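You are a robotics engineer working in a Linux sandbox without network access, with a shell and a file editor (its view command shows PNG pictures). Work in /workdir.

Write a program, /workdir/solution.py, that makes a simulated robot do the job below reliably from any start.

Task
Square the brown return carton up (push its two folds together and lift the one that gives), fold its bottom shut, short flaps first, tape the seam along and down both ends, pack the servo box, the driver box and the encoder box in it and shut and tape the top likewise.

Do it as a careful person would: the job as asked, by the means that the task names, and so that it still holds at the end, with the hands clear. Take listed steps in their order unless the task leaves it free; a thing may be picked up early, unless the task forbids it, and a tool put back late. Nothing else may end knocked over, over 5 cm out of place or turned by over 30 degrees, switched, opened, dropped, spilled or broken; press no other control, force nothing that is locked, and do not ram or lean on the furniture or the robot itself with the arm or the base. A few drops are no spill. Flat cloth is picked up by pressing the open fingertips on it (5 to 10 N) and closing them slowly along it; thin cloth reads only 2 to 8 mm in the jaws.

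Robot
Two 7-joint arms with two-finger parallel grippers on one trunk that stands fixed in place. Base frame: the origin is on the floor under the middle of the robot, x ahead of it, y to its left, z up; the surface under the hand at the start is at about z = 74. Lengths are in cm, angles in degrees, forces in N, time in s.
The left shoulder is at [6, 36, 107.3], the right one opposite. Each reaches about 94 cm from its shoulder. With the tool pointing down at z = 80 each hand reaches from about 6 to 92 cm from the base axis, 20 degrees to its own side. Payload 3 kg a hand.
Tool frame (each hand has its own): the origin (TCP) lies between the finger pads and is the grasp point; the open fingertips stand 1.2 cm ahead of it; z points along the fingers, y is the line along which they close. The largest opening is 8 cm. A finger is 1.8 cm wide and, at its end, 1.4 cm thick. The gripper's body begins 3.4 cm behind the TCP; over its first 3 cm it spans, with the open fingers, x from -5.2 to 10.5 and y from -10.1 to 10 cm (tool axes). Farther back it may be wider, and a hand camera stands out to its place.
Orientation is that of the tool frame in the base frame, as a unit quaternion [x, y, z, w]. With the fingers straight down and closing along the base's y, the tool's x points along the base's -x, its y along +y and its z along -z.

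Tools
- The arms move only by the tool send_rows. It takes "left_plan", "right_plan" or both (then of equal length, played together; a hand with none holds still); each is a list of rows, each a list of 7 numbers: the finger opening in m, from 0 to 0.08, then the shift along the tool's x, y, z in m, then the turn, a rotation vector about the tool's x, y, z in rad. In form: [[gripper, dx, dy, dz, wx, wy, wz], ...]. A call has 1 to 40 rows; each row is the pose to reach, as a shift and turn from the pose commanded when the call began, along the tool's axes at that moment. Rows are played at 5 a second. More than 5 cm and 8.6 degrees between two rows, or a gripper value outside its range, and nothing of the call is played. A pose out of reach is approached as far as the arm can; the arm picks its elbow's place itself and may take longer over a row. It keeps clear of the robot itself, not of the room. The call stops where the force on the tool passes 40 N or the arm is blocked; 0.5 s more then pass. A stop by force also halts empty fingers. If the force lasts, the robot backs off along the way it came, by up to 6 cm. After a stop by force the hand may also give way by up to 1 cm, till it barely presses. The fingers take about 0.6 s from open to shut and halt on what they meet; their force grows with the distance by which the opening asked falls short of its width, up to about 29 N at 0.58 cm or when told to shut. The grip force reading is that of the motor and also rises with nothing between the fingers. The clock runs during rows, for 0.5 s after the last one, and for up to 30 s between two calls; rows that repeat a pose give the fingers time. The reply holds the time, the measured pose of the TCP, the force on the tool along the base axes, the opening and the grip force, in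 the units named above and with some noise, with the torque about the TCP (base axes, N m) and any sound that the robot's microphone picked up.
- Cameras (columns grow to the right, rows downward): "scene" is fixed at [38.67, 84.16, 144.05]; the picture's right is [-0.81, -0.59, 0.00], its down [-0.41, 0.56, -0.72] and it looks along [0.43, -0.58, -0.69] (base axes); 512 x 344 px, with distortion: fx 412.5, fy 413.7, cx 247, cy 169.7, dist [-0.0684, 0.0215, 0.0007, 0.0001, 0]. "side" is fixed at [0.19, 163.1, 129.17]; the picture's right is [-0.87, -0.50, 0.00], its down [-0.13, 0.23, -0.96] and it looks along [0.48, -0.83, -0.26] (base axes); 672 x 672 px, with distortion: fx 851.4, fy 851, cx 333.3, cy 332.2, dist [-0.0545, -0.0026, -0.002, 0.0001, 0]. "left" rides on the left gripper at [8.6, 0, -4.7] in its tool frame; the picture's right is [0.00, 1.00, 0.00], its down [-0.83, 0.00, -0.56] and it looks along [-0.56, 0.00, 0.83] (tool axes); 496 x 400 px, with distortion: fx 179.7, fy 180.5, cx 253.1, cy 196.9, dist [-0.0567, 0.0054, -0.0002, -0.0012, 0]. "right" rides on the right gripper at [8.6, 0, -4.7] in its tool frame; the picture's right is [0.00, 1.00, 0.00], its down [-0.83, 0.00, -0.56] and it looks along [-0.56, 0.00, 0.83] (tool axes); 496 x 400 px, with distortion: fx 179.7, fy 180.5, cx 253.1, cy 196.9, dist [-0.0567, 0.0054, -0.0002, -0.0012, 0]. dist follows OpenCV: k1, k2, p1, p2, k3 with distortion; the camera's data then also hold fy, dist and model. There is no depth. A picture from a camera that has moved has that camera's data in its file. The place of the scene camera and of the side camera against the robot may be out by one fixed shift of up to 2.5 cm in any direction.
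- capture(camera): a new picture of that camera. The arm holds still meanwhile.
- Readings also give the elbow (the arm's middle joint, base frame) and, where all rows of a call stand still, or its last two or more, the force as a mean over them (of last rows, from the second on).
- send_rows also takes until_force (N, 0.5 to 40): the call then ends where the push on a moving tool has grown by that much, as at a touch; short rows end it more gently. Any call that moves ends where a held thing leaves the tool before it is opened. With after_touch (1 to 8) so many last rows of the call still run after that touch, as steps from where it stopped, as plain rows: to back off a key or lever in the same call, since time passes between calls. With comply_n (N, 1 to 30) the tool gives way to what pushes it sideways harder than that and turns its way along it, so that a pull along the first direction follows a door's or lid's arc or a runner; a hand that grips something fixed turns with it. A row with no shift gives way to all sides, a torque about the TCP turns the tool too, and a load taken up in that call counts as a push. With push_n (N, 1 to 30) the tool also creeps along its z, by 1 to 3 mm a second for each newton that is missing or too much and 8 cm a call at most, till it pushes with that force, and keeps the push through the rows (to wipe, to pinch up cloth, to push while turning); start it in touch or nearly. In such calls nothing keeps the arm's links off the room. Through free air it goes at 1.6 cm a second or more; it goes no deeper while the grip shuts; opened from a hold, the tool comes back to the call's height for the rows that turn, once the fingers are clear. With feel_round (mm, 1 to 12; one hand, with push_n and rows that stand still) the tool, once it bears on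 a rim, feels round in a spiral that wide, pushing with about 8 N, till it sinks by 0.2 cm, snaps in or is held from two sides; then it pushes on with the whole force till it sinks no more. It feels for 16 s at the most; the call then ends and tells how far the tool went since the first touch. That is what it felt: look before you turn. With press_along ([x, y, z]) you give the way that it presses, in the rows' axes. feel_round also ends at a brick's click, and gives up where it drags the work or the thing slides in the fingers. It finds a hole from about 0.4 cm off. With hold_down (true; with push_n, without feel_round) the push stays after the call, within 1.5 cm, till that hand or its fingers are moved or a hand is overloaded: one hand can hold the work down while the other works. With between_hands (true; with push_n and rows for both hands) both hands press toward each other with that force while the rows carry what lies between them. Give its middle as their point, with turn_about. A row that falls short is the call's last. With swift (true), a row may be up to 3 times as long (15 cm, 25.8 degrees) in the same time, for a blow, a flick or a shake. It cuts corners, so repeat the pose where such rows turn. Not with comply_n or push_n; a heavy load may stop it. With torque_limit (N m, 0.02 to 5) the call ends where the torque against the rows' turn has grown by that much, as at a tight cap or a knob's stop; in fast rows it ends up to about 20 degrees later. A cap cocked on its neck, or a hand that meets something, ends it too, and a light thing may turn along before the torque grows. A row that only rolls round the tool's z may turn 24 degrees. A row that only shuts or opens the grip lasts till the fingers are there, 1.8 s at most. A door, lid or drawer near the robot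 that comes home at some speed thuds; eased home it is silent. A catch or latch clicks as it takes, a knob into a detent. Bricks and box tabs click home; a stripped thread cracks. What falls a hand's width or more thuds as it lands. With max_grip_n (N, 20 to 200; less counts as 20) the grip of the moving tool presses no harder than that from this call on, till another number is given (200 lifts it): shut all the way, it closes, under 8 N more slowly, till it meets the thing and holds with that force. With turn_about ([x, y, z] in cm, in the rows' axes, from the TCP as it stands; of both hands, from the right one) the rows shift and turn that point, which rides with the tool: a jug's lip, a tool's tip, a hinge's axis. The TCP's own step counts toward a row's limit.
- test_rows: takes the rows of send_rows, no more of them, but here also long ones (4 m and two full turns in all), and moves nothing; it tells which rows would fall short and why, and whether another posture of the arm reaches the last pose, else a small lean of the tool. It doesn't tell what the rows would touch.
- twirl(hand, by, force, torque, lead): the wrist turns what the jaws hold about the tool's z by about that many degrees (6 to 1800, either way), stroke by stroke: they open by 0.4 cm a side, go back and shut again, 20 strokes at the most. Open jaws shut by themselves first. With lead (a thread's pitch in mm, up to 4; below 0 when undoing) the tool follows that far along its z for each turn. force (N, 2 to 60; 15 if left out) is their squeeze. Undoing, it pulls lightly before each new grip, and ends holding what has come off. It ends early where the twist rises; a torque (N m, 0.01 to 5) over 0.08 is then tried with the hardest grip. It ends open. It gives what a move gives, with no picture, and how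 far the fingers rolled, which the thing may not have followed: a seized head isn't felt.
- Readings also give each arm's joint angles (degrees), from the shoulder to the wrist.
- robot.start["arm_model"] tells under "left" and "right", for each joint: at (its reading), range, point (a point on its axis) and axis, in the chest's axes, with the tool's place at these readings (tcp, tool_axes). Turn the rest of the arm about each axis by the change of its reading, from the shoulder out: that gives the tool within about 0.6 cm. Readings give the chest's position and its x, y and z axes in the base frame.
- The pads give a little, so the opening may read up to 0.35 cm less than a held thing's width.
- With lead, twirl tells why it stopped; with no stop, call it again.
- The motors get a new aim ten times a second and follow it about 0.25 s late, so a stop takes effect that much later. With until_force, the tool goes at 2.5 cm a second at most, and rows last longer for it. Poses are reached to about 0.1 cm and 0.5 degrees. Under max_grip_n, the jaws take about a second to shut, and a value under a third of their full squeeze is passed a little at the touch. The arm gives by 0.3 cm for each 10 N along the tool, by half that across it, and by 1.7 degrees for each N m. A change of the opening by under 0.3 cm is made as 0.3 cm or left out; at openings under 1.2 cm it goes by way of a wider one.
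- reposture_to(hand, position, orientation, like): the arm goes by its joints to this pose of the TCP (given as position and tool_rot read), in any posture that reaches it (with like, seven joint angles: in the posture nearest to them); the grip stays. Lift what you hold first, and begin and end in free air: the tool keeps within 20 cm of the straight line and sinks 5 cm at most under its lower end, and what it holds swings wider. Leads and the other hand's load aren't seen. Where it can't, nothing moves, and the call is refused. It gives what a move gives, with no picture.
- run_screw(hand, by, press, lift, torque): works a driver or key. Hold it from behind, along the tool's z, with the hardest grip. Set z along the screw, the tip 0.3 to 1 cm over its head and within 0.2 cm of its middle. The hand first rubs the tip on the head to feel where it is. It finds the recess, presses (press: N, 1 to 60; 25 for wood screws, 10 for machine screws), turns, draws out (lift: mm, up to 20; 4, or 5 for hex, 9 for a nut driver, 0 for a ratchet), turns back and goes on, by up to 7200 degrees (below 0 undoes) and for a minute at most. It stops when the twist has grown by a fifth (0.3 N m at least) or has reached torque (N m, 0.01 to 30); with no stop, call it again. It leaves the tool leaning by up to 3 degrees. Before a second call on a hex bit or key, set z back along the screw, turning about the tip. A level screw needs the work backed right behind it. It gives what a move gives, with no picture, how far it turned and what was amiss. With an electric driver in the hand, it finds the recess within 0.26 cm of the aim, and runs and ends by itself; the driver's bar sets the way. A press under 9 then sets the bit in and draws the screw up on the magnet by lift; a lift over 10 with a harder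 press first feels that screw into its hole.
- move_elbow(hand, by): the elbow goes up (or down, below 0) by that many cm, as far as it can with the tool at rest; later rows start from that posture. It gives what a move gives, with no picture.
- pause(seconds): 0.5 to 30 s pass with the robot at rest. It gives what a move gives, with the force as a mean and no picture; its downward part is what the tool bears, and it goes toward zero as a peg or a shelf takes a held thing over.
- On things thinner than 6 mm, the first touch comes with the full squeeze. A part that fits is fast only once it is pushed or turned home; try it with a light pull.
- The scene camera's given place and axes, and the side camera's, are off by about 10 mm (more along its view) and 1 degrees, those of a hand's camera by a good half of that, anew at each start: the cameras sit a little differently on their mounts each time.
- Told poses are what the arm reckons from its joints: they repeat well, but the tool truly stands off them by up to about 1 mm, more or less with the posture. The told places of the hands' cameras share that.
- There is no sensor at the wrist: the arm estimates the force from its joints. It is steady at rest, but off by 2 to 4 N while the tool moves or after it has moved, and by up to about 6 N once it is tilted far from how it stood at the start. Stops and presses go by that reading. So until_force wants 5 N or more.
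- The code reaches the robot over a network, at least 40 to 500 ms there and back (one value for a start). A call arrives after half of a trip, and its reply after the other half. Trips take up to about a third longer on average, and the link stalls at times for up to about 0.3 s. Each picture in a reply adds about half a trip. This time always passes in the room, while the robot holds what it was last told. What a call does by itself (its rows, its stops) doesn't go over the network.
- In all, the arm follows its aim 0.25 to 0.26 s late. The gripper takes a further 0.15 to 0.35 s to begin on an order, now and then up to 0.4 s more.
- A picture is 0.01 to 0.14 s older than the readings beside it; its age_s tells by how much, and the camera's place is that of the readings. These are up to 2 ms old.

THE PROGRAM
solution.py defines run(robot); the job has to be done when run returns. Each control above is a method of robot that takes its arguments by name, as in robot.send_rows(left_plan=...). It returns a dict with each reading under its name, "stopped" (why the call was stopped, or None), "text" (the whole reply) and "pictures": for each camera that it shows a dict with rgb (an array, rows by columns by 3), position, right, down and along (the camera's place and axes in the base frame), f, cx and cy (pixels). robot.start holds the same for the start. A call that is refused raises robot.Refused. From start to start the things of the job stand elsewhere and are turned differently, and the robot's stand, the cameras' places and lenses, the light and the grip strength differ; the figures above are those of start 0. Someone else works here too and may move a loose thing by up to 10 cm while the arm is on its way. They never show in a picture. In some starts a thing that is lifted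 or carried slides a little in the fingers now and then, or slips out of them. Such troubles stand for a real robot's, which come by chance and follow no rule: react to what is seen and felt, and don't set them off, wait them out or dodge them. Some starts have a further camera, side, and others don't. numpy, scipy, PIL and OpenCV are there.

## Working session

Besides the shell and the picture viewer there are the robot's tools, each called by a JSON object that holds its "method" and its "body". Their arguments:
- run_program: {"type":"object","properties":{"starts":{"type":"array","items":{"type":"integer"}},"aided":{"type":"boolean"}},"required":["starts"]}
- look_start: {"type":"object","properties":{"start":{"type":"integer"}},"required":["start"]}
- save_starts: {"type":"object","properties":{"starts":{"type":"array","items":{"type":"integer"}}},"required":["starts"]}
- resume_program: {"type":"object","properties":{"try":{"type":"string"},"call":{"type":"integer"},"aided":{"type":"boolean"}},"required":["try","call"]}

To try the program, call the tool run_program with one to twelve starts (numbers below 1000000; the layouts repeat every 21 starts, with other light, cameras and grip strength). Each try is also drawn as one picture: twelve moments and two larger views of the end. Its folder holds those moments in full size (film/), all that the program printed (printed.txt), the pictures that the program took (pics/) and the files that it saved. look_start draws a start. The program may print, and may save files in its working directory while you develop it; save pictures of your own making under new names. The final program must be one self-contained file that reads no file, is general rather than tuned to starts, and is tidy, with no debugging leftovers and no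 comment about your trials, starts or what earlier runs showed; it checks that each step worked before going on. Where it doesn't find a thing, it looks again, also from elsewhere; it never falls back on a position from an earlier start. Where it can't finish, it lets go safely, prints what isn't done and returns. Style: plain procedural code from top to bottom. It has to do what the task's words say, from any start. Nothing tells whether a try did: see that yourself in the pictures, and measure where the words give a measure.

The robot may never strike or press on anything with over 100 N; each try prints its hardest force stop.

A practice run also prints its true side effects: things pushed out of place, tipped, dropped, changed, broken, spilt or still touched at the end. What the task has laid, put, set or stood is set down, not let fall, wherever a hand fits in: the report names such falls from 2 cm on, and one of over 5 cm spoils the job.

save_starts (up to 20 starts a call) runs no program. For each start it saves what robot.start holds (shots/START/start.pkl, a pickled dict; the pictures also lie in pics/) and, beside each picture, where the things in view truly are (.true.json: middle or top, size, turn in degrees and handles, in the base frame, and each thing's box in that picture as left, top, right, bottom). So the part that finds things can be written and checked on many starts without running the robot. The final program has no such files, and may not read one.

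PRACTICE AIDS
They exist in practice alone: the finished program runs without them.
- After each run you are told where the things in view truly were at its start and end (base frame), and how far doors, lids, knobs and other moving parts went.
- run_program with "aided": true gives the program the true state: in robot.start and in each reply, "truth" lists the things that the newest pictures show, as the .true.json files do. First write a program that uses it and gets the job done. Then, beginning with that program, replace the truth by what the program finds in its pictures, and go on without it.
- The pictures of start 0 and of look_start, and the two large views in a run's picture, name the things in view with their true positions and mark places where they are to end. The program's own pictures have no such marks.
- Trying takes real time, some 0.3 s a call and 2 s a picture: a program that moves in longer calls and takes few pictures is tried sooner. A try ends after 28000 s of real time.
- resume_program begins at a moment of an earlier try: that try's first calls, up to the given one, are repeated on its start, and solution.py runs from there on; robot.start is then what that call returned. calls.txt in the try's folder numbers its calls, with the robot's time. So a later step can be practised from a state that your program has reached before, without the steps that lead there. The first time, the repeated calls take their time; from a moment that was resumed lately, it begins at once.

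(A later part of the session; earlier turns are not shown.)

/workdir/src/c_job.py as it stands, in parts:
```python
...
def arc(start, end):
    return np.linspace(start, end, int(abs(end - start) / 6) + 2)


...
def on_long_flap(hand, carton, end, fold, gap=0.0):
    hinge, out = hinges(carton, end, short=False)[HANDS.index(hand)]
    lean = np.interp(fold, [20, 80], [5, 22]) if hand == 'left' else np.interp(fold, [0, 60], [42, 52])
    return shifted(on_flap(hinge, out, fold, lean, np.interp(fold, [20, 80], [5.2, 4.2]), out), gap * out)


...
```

```bash
cd /workdir; cat src/c_job.py
```

```text
# ------------------------------------------------------------------ the boxes

def box_axes(camera_yaw, raise_camera, roll=0.0):
    """Tool axes with the camera toward that yaw and raised, then rolled about the camera's heading."""
    side = heading(camera_yaw)
    return turned(side, roll) @ leaning(-side, raise_camera, side)


def box_grip(hand, box, height, tilts):
    """The first grip across the box, among those tilts, that the hand reaches, or None."""
    yaws = sorted((box.yaw, box.yaw + 180), key=lambda yaw: abs(wrapped(yaw - 180 + 45 * SIDE[hand])))
    for raise_camera, roll in tilts:
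        for yaw in yaws:
            pose = tips_at(at_height(box.centre, height), box_axes(yaw, raise_camera, roll))
            if within_reach(hand, pose) and within_reach(hand, shifted(pose, 8 * Z)):
                return SimpleNamespace(pose=pose, yaw=yaw, raise_camera=raise_camera)
    return None


def close_on_box(hand, name, pose):
    width = BOXES[name][1]
    now.opening[hand] = width + 1.8
    travel(hand, shifted(pose, 5 * Z), pose[0][2] + 8)
    move(hand, pose, step=1.5)
    if abs(set_jaws(hand, 0.0, max_grip=20) - width) > 0.6:
        set_jaws(hand, width + 1.8)
        move(hand, shifted(pose, 8 * Z))
        raise Trouble('the jaws missed the ' + name)


def shift_box(hand, name, box, place):
    """Sets a box down at that place, its length pointing away from the robot."""
    height = TABLE + max(1.5, BOXES[name][2] - 2.2)
    tilts = sorted(((up, roll) for up in (0, 10, 20, 30, -10) for roll in (0, 8, -8, 16, -16)),
                   key=lambda tilt: abs(tilt[0]) + 2 * abs(tilt[1]))
    grip = box_grip(hand, box, height, tilts)
    if grip is None:
        raise Trouble('the %s is out of reach' % name)
    close_on_box(hand, name, grip.pose)
    yaw = 0 if abs(wrapped(grip.yaw)) < 90 else 180
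    down = tips_at(at_height(place, height + 0.1), box_axes(yaw, grip.raise_camera))
    move(hand, shifted(grip.pose, 4.8 * Z), shifted(down, 4.8 * Z), shifted(down, Z), step=2.5, turn=6)
    move(hand, down, step=0.5)
    set_jaws(hand, BOXES[name][1] + 1.8)
    move(hand, shifted(down, 8 * Z))


def free_place(hand, name, boxes, site):
    """The nearest place beside the work that is clear of the other boxes."""
    if hand == 'right':
        return np.array([site[0] - 3, -18.5, 0.0])
    places = [np.array([site[0] + x, y, 0.0]) for x in (-1, 6, 13) for y in range(58, 78, 3)]
    others = [box.centre for other, box in boxes.items() if other != name]
    places = [place for place in places if all(np.linalg.norm(place - other) > 11.5 for other in others)]
    return min(places, key=lambda place: np.linalg.norm(place - boxes[name].centre) + 3 * place[0])


def in_the_way(name, box, site):
    length, width, _ = BOXES[name]
    half_x = (length * abs(cos(box.yaw)) + width * abs(sin(box.yaw))) / 2
    half_y = (length * abs(sin(box.yaw)) + width * abs(cos(box.yaw))) / 2
    beside = box.centre[1] - site[1]
    if beside < 0:
        return beside + half_y > -33.5
    return beside - half_y < (30.0 if box.centre[0] - half_x < site[0] + 13 else 22.0)


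def clear_boxes(site):
    boxes = {name: find_box(name) for name in BOXES}
    for name in BOXES:
        if in_the_way(name, boxes[name], site):
            hand = 'left' if boxes[name].centre[1] > site[1] else 'right'
            shift_box(hand, name, boxes[name], free_place(hand, name, boxes, site))
            boxes[name] = find_box(name)
            rest(hand)


def pack(name, hand, carton, along, roll, height, site):
    """Lowers a box, lying across the carton, to that far from its middle and lets go."""
    tall = BOXES[name][2]
    box = find_box(name)
    grip = box_grip(hand, box, TABLE + tall - 1.15, [(12, 0)])
    if grip is None:
        shift_box(hand, name, box, free_place(hand, name, {other: find_box(other) for other in BOXES}, site))
        grip = box_grip(hand, find_box(name), TABLE + tall - 1.15, [(12, 0)])
    close_on_box(hand, name, grip.pose)
    yaw = yaw_of(carton.across)
    down = tips_at(at_height(carton.centre + along * carton.along + 0.5 * carton.across, FLOOR + height),
                   box_axes(yaw, 12, roll))
    above = at_height(down[0], RIM['top'] + 10), down[1]
    move(hand, shifted(grip.pose, Z), step=0.5)
    move(hand, (at_height(grip.pose[0], above[0][2]), grip.pose[1]), above, step=3, turn=6)
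    move(hand, shifted(down, 1.5 * Z), step=1.2)
    move(hand, down, step=0.4)
    set_jaws(hand, BOXES[name][1] + 0.6)
    move(hand, shifted(down, 2 * Z - 1.0 * down[1][:, 2]), step=0.6)
    move(hand, shifted(now.pose[hand], 12 * Z), step=2)
    rest(hand)


# ------------------------------------------------------------------ the tape gun

GUN_GRIP = np.array([-4.3, -1.8, 0.0])    # in the gun's frame: x to its head, z up while it lies
GUN_ROLLER = np.array([14.15, -5.15, 0.0])
GUN_HEIGHT = TABLE + 2.9
GUN_IN_HAND = turned(Y, 17.5) @ DOWN    # the gun's weight swings its handle up against the camera


def gun_grip(gun):
    axes = turned(Z, gun.yaw)
    return at_height(gun.centre + axes @ GUN_GRIP, GUN_HEIGHT), axes @ leaning(-X, 16.5, -X)


def take_gun():
    gun = find_gun()
    grip = gun_grip(gun)
    now.opening['right'] = 5.0
    travel('right', shifted(grip, 6 * Z), TABLE + 16)
    move('right', grip, step=2)
    if not 1.9 < set_jaws('right', 0.0) < 2.6:
        raise Trouble("the jaws missed the tape gun's handle")
    return gun


def lay_gun(gun):
    grip = gun_grip(gun)
    move('right', shifted(grip, 2 * Z), step=2.5, turn=5)
    move('right', grip, step=0.5)
    set_jaws('right', 5.0)
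    move('right', shifted(grip, 8 * Z))
    rest('right')


def roller_at(point, seam, slope):
    """The right hand's pose with the gun's roller there and its handle sloping from upright toward seam."""
    head = -Z * cos(slope) - seam * sin(slope)
    back = -seam * cos(slope) + Z * sin(slope)
    gun_axes = np.column_stack([head, back, np.cross(head, back)])
    return point - gun_axes @ (GUN_ROLLER - GUN_GRIP), gun_axes @ GUN_IN_HAND.T


# ------------------------------------------------------------------ squaring and turning the carton

def drag_flat(site):
    """Slides the flat carton to the site, with its bottom flaps toward the robot."""
    for _ in range(4):
        flat = find_flat()
        turn = wrapped(-90 - flat.yaw)
        if abs(turn) < 3 and np.linalg.norm(flat.centre - site) < 1.5:
            return flat
        end = DOWN if turn > -100 else turned(Z, 180) @ DOWN
        start = turned(Z, -turn) @ end
        now.opening['left'] = 8.0
        travel('left', tips_at(at_height(flat.centre, TABLE + 2.5), start), TABLE + 14)
        if not move('left', tips_at(at_height(flat.centre, TABLE), start), until_force=6):
            raise Trouble('the flat carton was not felt')
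        height = now.pose['left'][0][2] - 0.4
        move('left', (at_height(flat.centre, height), start), (at_height(site, height), end), step=1.5, turn=4)
        move('left', shifted(now.pose['left'], 12 * Z))
    raise Trouble('the flat carton would not slide to its place')


def on_folds(flat, angle, gap, lift=0.0):
    """Both hands at the folds of the tube when it is opened by that angle; gap is left at each fold."""
    e = heading(flat.yaw)
    tip_up = np.interp(angle, [85, 100, 135], [0, 8, 22])
    to_left = LENGTH * (Z * sin(tip_up) - e * cos(tip_up))
    to_right = WIDTH * (e * cos(angle - tip_up) + Z * sin(angle - tip_up))
    corner = at_height(flat.centre, TABLE + BOARD) + e * ((LENGTH + WIDTH) / 2 - WIDTH * cos(min(angle, 60)))
    line = unit(to_right - to_left)
    left = corner + to_left - gap * line + np.interp(angle, [30, 90], [0, 0.8]) * (1 - tip_up / 22) * Z
    right = corner + to_right + gap * line + (lift - np.interp(angle, [2, 40], [0.18, 0])) * Z
    left_axes = leaning(-e, np.interp(angle, [10, 35, 75, 100, 135], [6, 22, 26, 42, 62]), -e)
    right_axes = leaning(e, np.interp(angle, [8, 40, 100], [12, 22, 42]), -e)
    return (tips_at(left + FINGER_WIDTH / 2 * left_axes[:, 0], left_axes),
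            tips_at(right - FINGER_WIDTH / 2 * right_axes[:, 0], right_axes))


def feel_table(hand, pose):
    """Touches the table under that pose; tells how much higher it lies than reckoned."""
    lowest = (pose[0] + TIP * pose[1][:, 2])[2] - FINGER_WIDTH / 2 * abs(pose[1][2, 0])
    touching = shifted(pose, (TABLE - lowest) * Z)
    move(hand, shifted(touching, 0.5 * Z), step=1.5)
    touched = move(hand, shifted(touching, -0.6 * Z), step=0.07, until_force=6)
    error = measured(hand)[0][2] - touching[0][2]
    move(hand, shifted(touching, (error + 0.3) * Z))
    if not touched or abs(error) > 0.45:
        raise Trouble('the table was not felt beside the fold')
    return error


def square_up(flat):
    """Pushes the folds together, lifts the right one and bends the creases past square, so that they stay."""
    def hands(angle, gap, lift=0.0):
        return [shifted(pose, error * Z) for pose, error in zip(on_folds(flat, angle, gap, lift), errors)]

    def sweep(start, end):
        move_both(*[hands(angle, np.interp(angle, [10, 40, 90], [-0.9, -0.6, -0.3]))
                    for angle in np.linspace(start, end, int(abs(end - start) / 3) + 2)[1:]])

    def squeeze():
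        return (force('right') - force('left') - free) @ heading(flat.yaw) / 2

    now.opening.update(left=4.0, right=4.0)
    travel_both(both_shifted(on_folds(flat, 2, 1.5), 5 * Z), TABLE + 16)
    errors = [feel_table(hand, pose) for hand, pose in zip(HANDS, on_folds(flat, 2, 1.5))]
    move_both(hands(2, 1.1), step=0.2)
    free = force('right') - force('left')
    move_both(hands(2, -0.4), hands(2, -0.6, 1.0), hands(2, -0.8, 1.2), step=0.2)
    move_both(hands(2, -1.2, 1.3), step=0.1)
    if not 4 < squeeze() < 22:
        raise Trouble('the folds did not give')
    sweep(8, 40)
    if squeeze() < 3:
        raise Trouble('a fold slipped from the fingers')
    sweep(40, 135)
    sweep(135, 86)
    left, right = hands(70, 2.5)
    move_both((shifted(left, 2 * Z), shifted(right, 3 * Z)), step=1)


def roll_over(carton, start, end, rolls, lean=8.0, opening=4.0, lift=5.0):
    """Holds the carton between both hands at its short walls and rolls it a quarter turn away from the robot.

    start and end are the places of the middle between the hands before and after.
    """
    along = carton.along

    def hands(middle, half, roll):
        return [tips_at(middle + out * (half + FINGER_WIDTH / 2 * sin(lean)),
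                        turned(along, roll) @ leaning(out, 90 - lean, Z)) for out in (along, -along)]

    half = LENGTH / 2 + BOARD
    now.opening.update(left=opening, right=opening)
    travel_both(hands(start + 12 * Z, half + 3.5, rolls[0]))
    move_both(hands(start, half + 2.5, rolls[0]), step=3)
    move_both(hands(start, half + 0.8, rolls[0]), step=0.6)
    before = force('left') - force('right')
    for squeeze in np.arange(0.1, 1.4, 0.2):
        move_both(hands(start, half - squeeze, rolls[0]), step=0.4)
        if (force('left') - force('right') - before) @ along / 2 > 7:
            break
    else:
        raise Trouble('the carton was not felt between the hands')
    move_both(*[hands(start + (end + Z - start) * k + Z * lift * sin(180 * k) ** 0.6, half - squeeze,
                      np.interp(k, [0.05, 0.9], rolls)) for k in np.linspace(0, 1, 25)[1:]])
    move_both(hands(end, half - squeeze, rolls[1]), step=0.3)
    move_both(hands(end, half + 2.5, rolls[1]), step=0.7)
    move_both(hands(end + 14 * Z, half + 4, rolls[1]))


def stand_bottom_up(site):
    tube = find_carton('lying', site)
    roll_over(tube, at_height(tube.centre, TABLE + 10), at_height(site + 2.63 * X, TABLE + 11.6), (-45, 45))


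def turn_upright(site):
    carton = find_carton('bottom', site)
    roll_over(carton, at_height(carton.centre - 2.6 * carton.across, TABLE + 11.6), at_height(site, TABLE + 10),
              (-45, 45))
    carton = find_carton('lying', site)
    roll_over(carton, at_height(carton.centre - 1.6 * carton.across, TABLE + 10.9),
              at_height(site + 3.5 * X, TABLE + 6.9), (-78, 12), lean=14, opening=2.5, lift=3.5)


# ------------------------------------------------------------------ the flaps

def hinges(carton, end, short):
    """The hinge's middle and the outward direction of the left hand's flap and of the right hand's."""
    out, half = (carton.along, LENGTH / 2) if short else (carton.across, WIDTH / 2)
    middle = at_height(carton.centre, RIM[end] - BOARD * short)
    return [(middle + half * out, out), (middle - half * out, -out)]


def on_flap(hinge, out, fold, lean, radius, camera_side, faces=(-FINGER_WIDTH / 2, FINGER_WIDTH / 2), board=BOARD):
    """The pose in which a finger bears from the side out on a flap that is folded in by that angle.

    faces tells how far the finger's outer and inner face lie inward of the tool's axis.
    """
    up_flap, off_flap = Z * cos(fold) - out * sin(fold), out * cos(fold) + Z * sin(fold)
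    up_finger, inward = Z * cos(lean) + out * sin(lean), Z * sin(lean) - out * cos(lean)
    outer, inner = faces
    if fold < -lean:
        tips = FLAP * up_flap - (FLAP - radius) * up_finger - inner * inward
    elif fold < 90 - lean:
        tips = radius * up_flap - inner * inward
    else:
        tips = (radius - inner + outer) * up_flap - outer * inward
    return tips_at(hinge + board * off_flap + tips, leaning(out, lean, camera_side))


def arc(start, end):
    return np.linspace(start, end, int(abs(end - start) / 6) + 2)


def fold_short_flaps(carton, end, start, most):
    """Bends both short flaps in past square, each with the inner finger of an open hand."""
    flaps = hinges(carton, end, short=True)

    def hands(fold, gap=0.0):
        return [shifted(on_flap(hinge, out, fold, np.interp(fold, [120, 170], [20, 3]),
                                np.interp(fold, [-30, 0], [5.2, 4.4]), -carton.across,
                                faces=(4.0, 4.0 + FINGER_THICKNESS)), gap * out) for hinge, out in flaps]

    now.opening.update(left=8.0, right=8.0)
    travel_both(hands(start, 1.8))
    move_both(*[hands(fold) for fold in arc(start, most)], step=1)
    move_both(*[hands(fold) for fold in arc(most, 50)], step=1.5)
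    move_both(both_shifted(hands(50), 8 * Z))


def on_long_flap(hand, carton, end, fold, gap=0.0):
    hinge, out = hinges(carton, end, short=False)[HANDS.index(hand)]
    lean = np.interp(fold, [20, 80], [5, 22]) if hand == 'left' else np.interp(fold, [0, 60], [42, 52])
    return shifted(on_flap(hinge, out, fold, lean, np.interp(fold, [20, 80], [5.2, 4.2]), out), gap * out)


def fold_long_flaps_together(carton):
    def hands(fold, gap=0.0):
        return [on_long_flap(hand, carton, 'bottom', fold, gap) for hand in HANDS]

    now.opening.update(left=8.0, right=8.0)
    travel_both(hands(0, 1.8))
    move_both(*[hands(fold) for fold in arc(0, 45)], step=0.8)
    move_both(*[hands(fold) for fold in arc(45, 92)], step=0.8)
    move_both(*[hands(fold) for fold in arc(92, 30)], step=1.5)
    move_both(both_shifted(hands(30), 6 * Z))


def fold_long_flaps_in_turn(carton):
    """The left hand holds both short flaps down while the right folds the near flap; then the far one."""
    hold = tips_at(at_height(carton.centre + 4.3 * carton.across, RIM['top']), tool_axes(-Z, carton.across))
    now.opening.update(left=8.0, right=8.0)
    travel_both([shifted(hold, 7 * Z), on_long_flap('right', carton, 'top', -5, 2.0)], RIM['top'] + 12)
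    move('left', hold, step=0.8)
    move('right', *[on_long_flap('right', carton, 'top', fold) for fold in arc(-5, 92)], step=1)
    move('left', shifted(hold, 3 * Z), step=1.5)
    travel('left', on_long_flap('left', carton, 'top', -55, 1.8), RIM['top'] + 9)
    move('left', *[on_long_flap('left', carton, 'top', fold) for fold in arc(-55, 92)], step=1)
    move_both(*[[on_long_flap(hand, carton, 'top', fold) for hand in HANDS] for fold in arc(92, 25)], step=1.5)
    move_both(both_shifted([now.pose[hand] for hand in HANDS], 6 * Z))


def inside_flap(hinge, out, spread):
    """The pose in which the fingers bear from inside on a flap that is spread by that angle."""
    return on_flap(hinge, -out, spread, -np.interp(spread, [20, 110], [18, 0]),
                   np.interp(spread, [20, 100], [5.3, 4.4]), out, board=0.0)


def spread_short_flaps(carton):
    def hands(spread):
        return [inside_flap(hinge, out, spread) for hinge, out in hinges(carton, 'top', short=True)]

    now.opening.update(left=8.0, right=8.0)
    travel_both(hands(-10), RIM['top'] + 11)
    move_both(*[hands(spread) for spread in arc(-10, 138)], step=1)
    move_both(*[hands(spread) for spread in arc(138, 55)], step=1.5)
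    move_both(both_shifted(hands(55), 8 * Z))


def spread_far_flap(carton):
    def hands(spread):
        return [inside_flap(hinge + 4.5 * SIDE[hand] * carton.along, out, spread)
                for hand, (hinge, out) in zip(HANDS, hinges(carton, 'top', short=False))]

    rest_both()
    for hand, pose in zip(HANDS, hands(-10)):
        travel(hand, pose, RIM['top'] + 11)
    move_both(*[hands(spread) for spread in arc(-10, 108)], step=1)
    move_both(*[hands(spread) for spread in arc(108, 30)], step=1.5)
    move_both(both_shifted(hands(30), 7 * Z))


# ------------------------------------------------------------------ taping

TAPE_YAW = 170.0
GUN_WAIT = np.array([66.0, -24.0, 104.0])


def end_hold(carton, height):
    """The left hand's open fingers on both long flaps, near one end of the seam."""
    return tips_at(at_height(carton.centre + 7 * carton.along, height), leaning(carton.along, 30, carton.along))


def side_hold(carton, height, aside):
    """The left hand's fingers that far beside the seam."""
    return tips_at(at_height(carton.centre + aside * carton.across - 1.5 * carton.along, height),
                   leaning(carton.across, 40, carton.across))


def press_flaps(carton, height):
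    now.opening['left'] = 8.0
    travel('left', end_hold(carton, height + 5.5), height + 9)
    move('left', end_hold(carton, height), step=0.6)


def lift_off():
    move('left', shifted(now.pose['left'], 6 * Z), step=1.2)


def slide_carton(carton, height, *places):
    """Presses on the long flaps and slides the carton through those places, each a centre and a yaw."""
    press_flaps(carton, height)
    poses = []
    for centre, yaw in places:
        count = int(max(math.dist(centre, carton.centre), abs(yaw - carton.yaw) / 4)) + 1
        steps = np.linspace([*carton.centre, carton.yaw], [*centre, yaw], count + 1)[1:]
        poses += [end_hold(carton_at(step[:3], step[3]), height) for step in steps]
        carton = carton_at(centre, yaw)
    move('left', *poses)
    lift_off()


def run_tape(carton, top):
    """Rolls the tape up the far wall, along the seam and down the near wall, and tears it off."""
    wall = LENGTH / 2 + BOARD + 1.1
    at = np.array([-wall - 3.0, 5.0, 20.0, 0.0])    # along the seam, over the top, slope, beside the seam

    def pose(x, z, slope, aside):
        yaw = np.interp(x, [-9, 9], [min(carton.yaw, 164), max(carton.yaw, 176)])
        return roller_at(at_height(carton.centre + x * carton.along + aside * carton.across, top + z),
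                         heading(yaw), slope)

    def roll(*goals, step=0.7):
        poses = []
        for goal in goals:
            goal = np.r_[goal, at[len(goal):]]
            count = int(max(math.dist(at[:2], goal[:2]) / step, abs(goal[2] - at[2]) / 5)) + 1
            poses += [pose(*point) for point in np.linspace(at, goal, count + 1)[1:]]
            at[:] = goal
        move('right', *poses)

    def lay(points, inward):
        """Presses along the points; where no tape is heard to unroll, again, deeper or to one side."""
        points = np.array([(*point, at[3]) for point in points])
        inward, aside = np.array([*inward, 0, 0]), np.array([0, 0, 0, 1])
        for i in range(len(points) - 1):
            for change in (0, 0.35 * inward, 0.35 * inward + 1.2 * aside, 0.35 * inward - 1.2 * aside):
                start, end = points[i:i + 2] + change
                if not np.allclose(at, start):
                    roll(at - (1.2 if i or np.any(change) else 0) * inward, start - 1.2 * inward, step=1.2)
                now.heard.clear()
                roll(start, end)
                if 'rip' in now.heard:
                    points += change
                    break

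    move('right', pose(*at), step=3, turn=6)
    roll((-wall - 2.0, 0.0, -5), (-wall - 1.2, -6.3, -5), step=1.5)
    lay([(-wall + 1.6, z, -5) for z in (-6.3, -3.5, -0.6)], (1, 0))
    roll((-wall + 0.5, -0.3, -5), (-wall + 0.4, 1.0, -5), (-wall + 0.7, 2.1, 0), (-9.5, 2.1, 5))
    lay([(x, 0.85, 7) for x in (-9.5, -6.5, -3.5)], (0, -1))
    hold = side_hold(carton, top, 5.7)
    move('left', shifted(now.pose['left'], 3 * Z + carton.along), step=1.5)
    move('left', shifted(now.pose['left'], 3 * Z + 10 * carton.across), shifted(hold, 4 * Z + 2 * carton.across),
         shifted(hold, 1.2 * Z))
    move('left', hold, step=0.3)
    lay([(x, at[1], slope) for x, slope in ((-3.5, 7), (1.0, 10), (5.5, 10), (10.0, 10))], (0, -1))
    roll((11.3, 1.8, 15), (wall + 0.9, 1.2, 58), (wall + 0.9, -1.3, 84), step=1)
    move('left', side_hold(carton, top + 1.2, 5.7), side_hold(carton, top + 1.2, 0.5), step=1.2)
    move('left', side_hold(carton, top - 0.1, 0.5), step=0.3)
    lay([(wall - 0.65, z, slope) for z, slope in ((-1.3, 84), (-4.0, 88), (-7.0, 88))], (-1, 0))
    roll((wall + 2, -6.5, 88), (wall + 2, 0.0, 70), (wall + 1, 5.0, 50), step=1.5)
    lift_off()
    rest('left')
    roll((4.0, 6.0, 25), step=3)


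def tape_seam(end, site, park):
    top = RIM[end] + BOARD / 2
    tape_site = np.array([max(site[0], 66.0), -2.0, 0.0])
    carton = find_carton(end, site)
    take_gun()
    move('right', shifted(now.pose['right'], 3 * Z), step=0.5)
    move('right', (GUN_WAIT, now.pose['right'][1]), step=2.5)
    lying = now.pose['right']
    slide_carton(carton, top + 0.3, (tape_site, TAPE_YAW))
    carton = find_carton(end, tape_site, ['left'])
    press_flaps(carton, top + 0.2)
    run_tape(carton, top)
    move('right', lying, step=3, turn=6)
    carton = find_carton(end, tape_site, ['left'])
    slide_carton(carton, top + 0.05, (site, carton.yaw), (site, 88.0))
    rest('left')
    lay_gun(park)


def carton_at(centre, yaw):
    along = heading(yaw)
    return SimpleNamespace(centre=at_height(centre, 0.0), yaw=yaw, along=along, across=np.cross(along, Z))
```

```bash
cd /workdir; cat dev/go dev/drv.py dev/aid.py dev/lg dev/off.py
```

```text
#!/bin/sh
# go FROM TO N0 [sitex]
cd /workdir; cat src/a_base.py src/c_job.py dev/aid.py dev/drv.py > solution.py
echo "FROM, TO, N0 = '$1', '$2', $3; SITE = np.array([${4:-66.0}, 18.0, 0.0])" >> solution.py
python3 -c "import ast;ast.parse(open('/workdir/solution.py').read())"
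def run(robot):
    begin(robot); DEV.n = N0
    site = SITE
    park = SimpleNamespace(centre=np.array([site[0] + 13, -7.5, 0]), yaw=0.0)
    def park_gun():
        take_gun(); move('right', shifted(now.pose['right'], 2 * Z), step=0.5); lay_gun(park)
    def look_rest():
        c = find_carton('top'); rest_both(); return c
    stages = [
        ('clear', lambda: (rest_both(), clear_boxes(site))),
        ('park', park_gun),
        ('drag', lambda: drag_flat(site)),
        ('square', lambda: square_up(drag_flat(site))),
        ('stand', lambda: stand_bottom_up(site)),
        ('short', lambda: fold_short_flaps(find_carton('bottom'), 'bottom', 0, 170)),
        ('long', lambda: fold_long_flaps_together(find_carton('bottom'))),
        ('tape', lambda: tape_seam('bottom', site, park)),
        ('upright', lambda: turn_upright(site)),
        ('spread1', lambda: spread_short_flaps(find_carton('top'))),
        ('spread2', lambda: spread_far_flap(find_carton('top'))),
        ('servo', lambda: pack('servo box', 'left', look_rest(), 5.3, 22, 3.7, site)),
        ('driver', lambda: pack('driver box', 'left', look_rest(), -5.7, -25, 3.3, site)),
        ('encoder', lambda: pack('encoder box', 'right', look_rest(), -0.9, -3, 3.9, site)),
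        ('short2', lambda: fold_short_flaps(find_carton('top'), 'top', -75, 120)),
        ('long2', lambda: fold_long_flaps_in_turn(find_carton('top'))),
        ('tape2', lambda: tape_seam('top', site, park)),
    ]
    names = [n for n, _ in stages]
    try:
        for n, f in stages[names.index(FROM):names.index(TO) + 1]:
            f(); mark(n)
    except Trouble as e:
        print('TROUBLE', e)
    refresh()

# ================= dev harness =================
import sys, pickle, os
np.set_printoptions(precision=2, suppress=True, linewidth=170)
DEV = SimpleNamespace(n=0, truth={}, quiet=False, log=open('log.txt', 'w', buffering=1), k=0, seen={})
def log(*a): print(*a, file=DEV.log)
def T(name):
    return DEV.truth.get(name) or DEV.truth.get('brown return carton ' + name)
def cstate():
    out = []
    for t in now.readings.get('truth') or []:
        n = t['name']
        if n == 'brown return carton': out.insert(0, 'C%s_y%.0f_t%s' % (','.join('%.1f' % v for v in t['centre']), t['yaw'], t.get('tilt')))
        elif n.startswith('brown') and 'now' in t and abs(t['now']) > 1.5 and 'back wall' not in n and 'right wall' not in n:
            out.append('%s=%.0f' % (''.join(w[0] for w in n.split()[3:5]), t['now']))
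    moved = []
    for t in now.readings.get('truth') or []:
        n = t['name']
        if n == 'red tape gun' and now.readings['right_opening'] < 2.4 and t.get('handles'):
            p, R = measured('right'); c = R.T @ (np.array(t['centre']) - p); hd = R.T @ (np.array(t['handles'][0]) - p)
            u = unit(c - hd - [0, 1.8, 0]); moved.append('sw%.1f,%.1f' % (math.degrees(math.atan2(u[2], -u[0])), c @ u - 4.3))
        elif not n.startswith('brown'):
            v = (tuple(t['centre']), t['yaw'], t.get('tilt'))
            if DEV.seen.setdefault(n, v) != v: moved.append('[%s_%s_y%.0f_t%s]' % (n[:5], ','.join('%.1f' % x for x in v[0]), v[1], v[2])); DEV.seen[n] = v
    return ' '.join(out[:1] + sorted(out[1:]) + moved)
_take = take
def take(reply):
    h0 = len(now.heard); _take(reply); DEV.n += 1
    for t in reply.get('truth') or []: DEV.truth[t['name']] = t
    f = sys._getframe(1); names = []
    while f and f.f_code.co_name != 'run':
        if f.f_code.co_name not in ('follow', 'move', 'move_both', 'travel', 'travel_both', 'take', 'snap', 'photo'): names.append('%s:%d' % (f.f_code.co_name, f.f_lineno))
        f = f.f_back
    r = now.readings
    if 'left_position' in reply and not DEV.quiet:
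        f1 = lambda v: ','.join('%.1f' % x for x in v)
        fm = lambda v: ','.join('%.0f' % x for x in v)
        arms = ''
        for h in HANDS:
            v = np.r_[r[h + '_position'], np.array(r[h + '_force']) / 20, r[h + '_opening']]
            if np.abs(v - DEV.seen.get(h, 0)).max() > 0.15 or names[0].startswith('raise_elbow'): arms += '%s%s F%s%s ' % (h[0].upper(), f1(r[h + '_position']), fm(r[h + '_force']), (' o%.2f' % v[6] if v[6] < 7.8 else '') + (' q%s' % fm(r[h + '_joint angles'][:3]) if abs(r[h + '_joint angles'][2]) > 20 else '')); DEV.seen[h] = v
        cs = cstate().split(' '); new = [w for w in cs if w not in DEV.seen.get('cs', [])]; DEV.seen['cs'] = cs
        log('%d %s %s| %s %s %s' % (DEV.n, names[0] if names else '', arms, ' '.join(new), ' '.join(now.heard[h0:]), reply['stopped'] or ''))
        extra = [l for l in reply['text'].splitlines() if l.strip() and not l.startswith(('left_', 'right_', 'time', 'chest', 'heard', 'left joints', 'right joints', 'taken', 'stops so far')) and l != reply['stopped']]
        if extra and not reply['stopped']: log('   >>', ' / '.join(extra)[:260])
        for h in HANDS:
            q = r[h + '_joint angles']
            if abs(q[4]) > 160 or q[5] < -29 or q[6] > 115 or q[6] < -205 or q[3] < 32 or abs(q[1]) > 95 or abs(q[0]) > 160 or abs(q[2]) > 160: log('   limit?', h, q)
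    return reply
def snap(cam='side', tag=None):
    r = take(now.robot.capture(camera=cam)); pic = r['pictures'][cam]
    if tag:
        DEV.k += 1
        pickle.dump(dict(pic=pic, tag=tag, cam=cam, truth=dict(DEV.truth), fresh=[t['name'] for t in r.get('truth') or []], pose={h: measured(h) for h in HANDS}), open('look_%03d_%s_%s.pkl' % (DEV.k, tag, cam), 'wb'))
    return pic
def refresh():
    for c in ('scene', 'side'): snap(c)
def hover(hand, target, height, spin=0.0, back=0.0):
    axes = turned(Z, spin) @ DOWN
    place = at_height(target, height) + back * axes[:, 0]
    while not within_reach(hand, (place, axes)): place = place + unit(at_height(SHOULDER[hand] - place, 0))
    return place, axes
def known(name):
    if not T(name): refresh()
    return T(name)
def find_box(name, close=False):
    t = known(name)
    hand = 'left' if t['centre'][1] > 18 else 'right'
    now.opening[hand] = 8.0
    travel(hand, hover(hand, t['centre'], TABLE + 16), TABLE + 28); snap(hand, name.split()[0])
    t = T(name); return SimpleNamespace(centre=at_height(t['centre'], 0), yaw=t['yaw'])
def find_gun():
    now.opening['right'] = 8.0
    t = T('red tape gun') or dict(centre=[78, 0, 0])
    travel('right', hover('right', t['centre'], TABLE + 22, back=3), TABLE + 28); snap('right', 'gun')
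    t = T('red tape gun'); return SimpleNamespace(centre=at_height(t['centre'], 0), yaw=t['yaw'])
def find_flat():
    t = known('brown return carton'); now.opening['left'] = 8.0
    travel('left', hover('left', np.array(t['centre']) + 7 * heading(t['yaw']), TABLE + 24, back=1)); snap('left', 'flat')
    t = T('brown return carton')
    return SimpleNamespace(centre=at_height(np.array(t['centre']) + 7 * heading(t['yaw']), 0), yaw=t['yaw'])
def true_carton(state):
    t = known('brown return carton'); yaw = 90 + wrapped(t['yaw'] - 90, 180)
    if yaw < 30: yaw += 180
    c = np.array(t['centre']); ac = np.cross(heading(yaw), Z)
    if state == 'bottom': c = c + 7.18 * ac
    if state == 'top': c = c - 7.18 * ac
    if state != 'lying': c = c - heading(t['yaw']) * 7 * sin(T('left wall')['now'] - 90)
    return carton_at(c, yaw)
def find_carton(state, near=None, hands=HANDS):
    near = SITE if near is None else near
    height = {'lying': 108, 'bottom': 113, 'top': 107}[state]
    now.opening['left'] = 8.0
    if len(hands) == 2:
        now.opening['right'] = 8.0
        travel_both([hover('left', near + [0, 6, 0], height, -15), hover('right', near + [-9, -22, 0], height - 3, 50)])
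        snap('left', state); snap('right', state)
    else:
        travel('left', hover('left', near + [0, 0, 0], height, -15)); snap('left', state)
        travel('left', hover('left', near + [-12, 12, 0], height - 4, -45)); snap('left', state)
    if 'brown return carton' not in [t['name'] for t in now.readings['truth']]: refresh()
    c = true_carton(state); log('   carton', state, c.centre, c.yaw)
    return c
def begin(robot):
    now.robot = robot; now.readings.update(robot.start)
    for h in HANDS:
        now.pose[h] = measured(h); o = robot.start[h + '_opening']; now.opening[h] = 8.0 if o > 7.8 else o
    for t in robot.start.get('truth') or []: DEV.truth[t['name']] = t
def mark(s): log('####', s); print('#### %s (call %d, t=%.0f)' % (s, DEV.n, now.readings['time']), cstate())
#!/bin/sh
# lg [n] : tail of the newest log
d=$(ls -d /workdir/runs/* | tail -1); [ -n "$2" ] && d=$(ls -d /workdir/runs/$2*)
sed -e 's/<<lambda>:[0-9]*//' -e 's/stopped in row \([0-9]*\) (\([a-z]*\) hand): the force on the tool changed.*/touch@\1/' -e 's/:[0-9]*<[a-z_]*:/:/' $d/log.txt | cut -c1-${W:-190} | tail -${1:-20}
exec(open('/workdir/dev/kin.py').read())
import types, glob
S = types.ModuleType('S')
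exec(''.join(open(f).read() for f in sorted(glob.glob('/workdir/src/*.py'))), S.__dict__)
np.set_printoptions(precision=1, suppress=True, linewidth=170)
```

```bash
cd /workdir; dev/lg 70 052 | head -70; cat dev/kin.py
```

```text
215 close_on_box:251 L84.3,66.8,81.6 F1,1,-2 o6.40 | lb=90 lw=88  
216 close_on_box:252 L84.3,66.8,76.6 F0,1,1 o6.40 |   
217 set_jaws:184 L84.3,66.8,76.5 F0,1,1 o4.72 | [drive_84.6,67.3,75.5_y-116_t0]  
218 shift_box:270 L64.5,67.0,77.7 F1,-1,-1 o4.72 q-66,52,31 | lb=90 [drive_65.0,67.2,76.6_y180_t8]  
219 shift_box:271 L64.4,67.1,76.8 F1,1,2 o4.70 q-65,53,30 | [drive_65.0,67.2,75.8_y180_t7]  
220 set_jaws:184 L64.4,67.0,76.7 F1,-0,0 o6.42 q-65,53,29 | [drive_65.0,67.3,75.5_y180_t0]  
221 shift_box:273 L64.4,67.0,84.7 F1,-1,-2 o6.42 q-74,45,41 |   
222 find_box:789 L65.0,67.3,90.0 F0,0,0 q-49,34,24 |   
224 close_on_box:251 L65.3,67.3,82.1 F1,-0,0 o6.40 q-42,48,20 | fb=90 lb=90  
225 close_on_box:252 L65.3,67.3,77.0 F0,-0,0 o6.40 |   
226 set_jaws:184 L65.2,67.3,77.0 F0,-0,0 o4.50 | [drive_64.9,67.3,75.5_y180_t0]  
227 pack:319 L65.3,67.3,78.0 F-1,-1,-1 o4.50 | [drive_64.9,67.3,76.5_y180_t0]  
228 pack:320 L66.2,15.1,93.4 F-0,-1,-2 o4.50 q-47,45,66 | [drive_66.5,14.5,92.0_y6_t26]  
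229 pack:320 L66.2,12.1,93.4 F0,-1,-2 o4.50 q-44,47,65 | [drive_66.5,11.5,92.0_y-3_t25]  
230 pack:321 L66.1,11.9,80.8 F1,-1,-0 o4.50 q-32,56,49 | [drive_66.5,11.3,79.4_y-3_t25]  
231 pack:322 L66.2,12.0,79.7 F-1,-1,9 o4.50 q-30,56,47 | [drive_66.6,11.4,78.3_y-3_t24]  
232 set_jaws:184 L66.2,12.0,79.7 F0,-1,1 o5.20 q-30,56,47 | [drive_66.5,11.1,76.2_y-3_t0]  
233 pack:324 L66.0,12.4,82.1 F-0,-2,-1 o5.20 q-34,55,51 |   
234 pack:325 L66.0,12.5,94.2 F0,-1,-0 o5.20 q-45,46,67 |   
235 rest:219 L58.0,46.0,105.9 F-0,-1,0 q-118,8,109 |   
236 raise_elbow:210 L58.0,46.0,106.0 F0,-1,0 R62.9,-18.4,90.0 F-1,-0,0 |   
#### driver
237 find_carton:815 L65.9,23.9,107.1 F2,-0,-2 R56.9,-4.0,104.0 F-0,-1,2 |   
   carton top [66.21 17.18  0.  ] 87.0
240 rest_both:225 L58.1,46.1,106.0 F1,-1,-0 R56.0,-18.0,106.0 F-2,1,-0 | bb=90  
241 find_box:789 R63.0,-18.4,90.0 F-0,-2,1 | fb=90  
243 close_on_box:251 R63.2,-18.3,82.4 F-2,-1,3 o6.75 |   
244 close_on_box:252 R63.3,-18.3,77.4 F-1,0,1 o6.75 |   
245 set_jaws:184 R63.3,-18.3,77.4 F-2,-0,1 o4.91 | [encod_63.0,-18.3,75.7_y0_t0]  
246 pack:319 R63.2,-18.3,78.4 F-0,-0,-2 o4.91 | [encod_63.0,-18.3,76.7_y0_t0]  
247 pack:320 R66.5,16.3,93.4 F0,1,-1 o4.91 q28,56,26 | lb=90 [encod_66.7,16.2,91.6_y177_t2]  
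248 pack:321 R66.4,16.3,81.5 F-0,1,0 o4.91 q30,66,23 | [encod_66.6,16.3,79.7_y177_t2]  
249 pack:322 R66.5,16.4,80.0 F0,-1,2 o4.91 q30,68,23 | [encod_66.7,16.3,78.3_y177_t2]  
250 set_jaws:184 R66.5,16.4,80.0 F0,-1,3 o5.62 q30,68,23 | [encod_66.7,16.3,76.3_y177_t4]  
251 pack:324 R66.2,16.4,83.0 F-0,-3,0 o5.62 q30,64,24 |   
252 pack:325 R66.3,16.4,94.9 F1,-1,1 o5.62 q29,55,26 |   
253 rest:219 R55.9,-18.0,106.1 F-0,-0,1 |   
#### encoder
254 find_carton:815 L66.1,24.0,107.0 F-0,-0,-1 R57.0,-4.0,104.0 F-1,1,0 | fb=90  
   carton top [66.21 17.18  0.  ] 87.0
257 fold_short_flaps:534 L67.5,40.9,81.9 F0,-1,-1 R65.0,-6.3,81.9 F-1,-2,1 |   
258 fold_short_flaps:535 L67.0,28.5,81.8 F3,-1,4 R65.6,6.0,81.8 F-4,-2,7 | C73.4,17.2,78.7_y-93_t90 ft=-50 lt=108 rt=107 [servo_66.8,23.6,76.8_y-2_t0] [drive_66.5,11.2,76.2_y-3_t0] [encod_66
259 fold_short_flaps:536 L66.9,29.6,85.3 F0,-2,-2 R65.6,4.8,85.3 F-2,0,1 | lt=50 rt=48  
260 fold_short_flaps:537 L66.9,29.6,93.4 F1,-1,-2 R65.5,4.8,93.3 F-2,0,1 | rt=47  
#### short2
261 find_carton:815 L66.0,24.0,107.0 F0,0,1 R57.1,-4.0,104.1 F0,-2,2 |   
   carton top [66.21 17.28  0.  ] 87.0
264 fold_long_flaps_in_turn:562 L70.5,17.1,91.5 F2,0,-2 q-15,38,37 R54.9,17.9,88.8 F1,0,2 |   
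265 fold_long_flaps_in_turn:563 L70.5,17.1,84.6 F0,1,4 q-12,44,33 | C73.5,17.2,78.7_y-92_t90 lt=87 rt=87 [servo_66.9,23.6,76.8_y-2_t0] [drive_66.7,11.2,76.2_y-3_t0] [encod_66.8,16.4,76.2_y17
266 fold_long_flaps_in_turn:564 R61.2,17.4,85.0 F-1,-0,-3 | lt=88  
   limit? right [59.2, 48.8, -14.2, 87.8, -71.8, 31.9, 115.7]
267 fold_long_flaps_in_turn:565 L70.4,17.0,87.4 F0,0,-0 q-14,41,35 R61.2,17.5,85.1 F-1,-1,1 | lt=84 rt=85  
   limit? right [59.2, 48.7, -14.2, 87.8, -71.8, 31.9, 115.7]
268 fold_long_flaps_in_turn:566 L81.9,16.5,86.4 F0,-1,0 q2,70,30 | lt=85  
   limit? right [59.2, 48.8, -14.2, 87.7, -71.8, 31.9, 115.6]
269 fold_long_flaps_in_turn:567 L70.4,17.1,85.6 F-2,1,9 q-7,56,35 | C72.1,16.9,78.7_y-93_t90 bt=-52 ft=66 lt=89 rt=87 [servo_65.5,23.5,76.8_y-4_t0] [drive_65.3,11.1,76.2_y-4_t0] [encod_65.3,
   limit? right [59.2, 48.8, -14.1, 87.8, -71.6, 32.0, 115.4]
270 fold_long_flaps_in_turn:568 L72.4,16.9,89.3 F0,-0,-1 q-12,46,36 R59.5,17.6,88.2 F2,-1,-1 | C71.2,16.9,78.7_y-93_t90 bt=-48 ft=8 lt=80 rt=61 [servo_64.6,23.5,76.8_y-4_t0] [drive_64.4,11.1
271 fold_long_flaps_in_turn:569 L72.5,17.0,95.2 F1,-0,-1 q-13,42,38 R59.5,17.5,94.2 F0,-2,-0 |   
#### long2
272 find_carton:815 L65.9,24.0,107.0 F1,0,-1 R57.0,-3.9,104.0 F-0,0,2 |   
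   carton top [64.02 17.09  0.  ] 87.0
275 find_gun:794 R76.3,-8.1,96.0 F-0,-0,1 |   
277 take_gun:346 R75.0,-9.8,82.9 F1,-0,1 o4.99 | bb=90  
278 take_gun:347 R75.1,-9.8,77.0 F2,-1,0 o4.99 |   
279 set_jaws:184 R75.0,-9.8,77.0 F2,-1,1 o2.21 | sw16.4,-0.0  
280 tape_seam:702 R75.0,-9.8,79.9 F0,0,-4 o2.21 | sw15.9,-0.0  
281 tape_seam:703 R66.0,-24.0,104.0 F-1,1,-3 o2.21 | lb=90 sw16.5,-0.0  
282 press_flaps:621 L64.3,24.7,90.3 F1,-1,-1 q-26,25,32 |   
283 press_flaps:622 L65.1,24.9,86.9 F0,-2,2 q-26,29,33 | lt=54 rb=90 rt=47 sw16.5,-0.1  stopped in row 10 (left hand): the force on the tool passed its limit at 44 N (the readings are from a
import numpy as np, pickle, math
from scipy.spatial.transform import Rotation as Rot
exec(open('/workdir/dev/lib0.py').read())
_s = pickle.load(open('/workdir/shots/0/start.pkl','rb'))
AM = _s['arm_model']; CH = np.array([0,0,107.3])
def rodr(a, t):
    K = np.array([[0,-a[2],a[1]],[a[2],0,-a[0]],[-a[1],a[0],0]])
    return np.eye(3) + math.sin(t)*K + (1-math.cos(t))*K@K
class Arm:
    def __init__(s, h):
        m = AM[h]; s.h=h
        s.at=np.array(m['at']); s.rng=np.array(m['range']); s.pt=np.array(m['point'])+CH
        s.ax=np.array([unit(a) for a in m['axis']]); s.tcp=np.array(m['tcp'])+CH
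        U,_,V=np.linalg.svd(np.array(m['tool_axes']).T); s.R0=U@V
    def fk(s, q):
        R=np.eye(3); t=np.zeros(3); P=[];A=[]
        for i in range(7):
            P.append(R@s.pt[i]+t); A.append(R@s.ax[i])
            Ri=rodr(s.ax[i], math.radians(q[i]-s.at[i]))
            t=R@(s.pt[i]-Ri@s.pt[i])+t; R=R@Ri
        return R@s.tcp+t, R@s.R0, np.array(P), np.array(A)
    def ik(s, p, R, q, it=60, margin=2):
        q=np.array(q,float); lo=s.rng[:,0]+margin; hi=s.rng[:,1]-margin
        lo[3]=30
        for k in range(it):
            pp,RR,P,A=s.fk(q)
            e=np.r_[(p-pp)/30, Rot.from_matrix(R@RR.T).as_rotvec()]
            J=np.vstack([np.cross(A,pp-P).T/30, A.T])
            u=(q-(lo+hi)/2)/((hi-lo)/2)
            g=-(u**5)*0.3; g[2]-=0.1*u[2]
            if k>it-8: g*=0
            Ji=J.T@np.linalg.inv(J@J.T+1e-3*np.eye(6))
            dq=Ji@e+(np.eye(7)-Ji@J)@g
            dq*=min(1,0.3/np.abs(dq).max()) if np.abs(dq).max()>0 else 1
            q=np.clip(q+np.degrees(dq),lo,hi)
        pp,RR,P,A=s.fk(q)
        return q, np.linalg.norm(p-pp), math.degrees(np.linalg.norm(Rot.from_matrix(R@RR.T).as_rotvec()))
    def reach(s,p,R,q0=None,tries=8):
        p=np.array(p,float); best=None; rs=np.random.RandomState(0)
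        seeds=[q0 if q0 is not None else s.at]+[s.at+rs.uniform(-1,1,7)*[30,20,40,20,90,30,120] for _ in range(tries)]
        for q in seeds:
            r=s.ik(p,R,q)
            if best is None or r[1]+r[2]*.3<best[1]+best[2]*.3: best=r
            if best[1]<0.1 and best[2]<0.5: break
        return best
ARM={h:Arm(h) for h in ('left','right')}
def rep(h,p,R,q0=None,tag=''):
    q,e,a=ARM[h].reach(p,R,q0); P=ARM[h].fk(q)[2]
    print(tag,h[0],'OK ' if e<.1 and a<.5 else 'BAD','%.1f %.1f'%(e,a),'q',q.round(0),'elbow',P[3].round(0),'wrist',P[5].round(0)); return q

def follow(h,poses,q,verbose=True):
    """differential following through the list of poses"""
    A=ARM[h]; p0,R0=A.fk(q)[:2]; worst=0
    for k,(p,R) in enumerate(poses):
        e_=0;mn=999
        for pp,RR in interp((p0,R0),(np.array(p,float),R),3,6):
            q,e,a=A.ik(pp,RR,q,it=14); e_=max(e_,e+a*.3); mn=min(mn,np.minimum(q-A.rng[:,0],A.rng[:,1]-q).min())
        P=A.fk(q)[2]
        if verbose: print(k,h[0],np.round(p),'err %.1f margin %.0f'%(e_,mn),'q',q.round(0),'elb',P[3].round(0),'wr',P[5].round(0))
        p0,R0=np.array(p,float),R; worst=max(worst,e_)
    return q
```

```bash
cd /workdir; python3 - <<'E'
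import re
p='src/c_job.py'; s=open(p).read()
s=s.replace("on_long_flap('right', carton, 'top', -5, 2.0)]","on_long_flap('right', carton, 'top', -62, 1.5)]")
s=s.replace("for fold in arc(-5, 92)], step=1)","for fold in arc(-62, 92)], step=1)")
s=s.replace("on_long_flap('left', carton, 'top', -55, 1.8)","on_long_flap('left', carton, 'top', -60, 1.5)").replace("arc(-55, 92)","arc(-60, 92)")
open(p,'w').write(s)
E
dev/go long2 tape2 260
```

```text
(no output)
```

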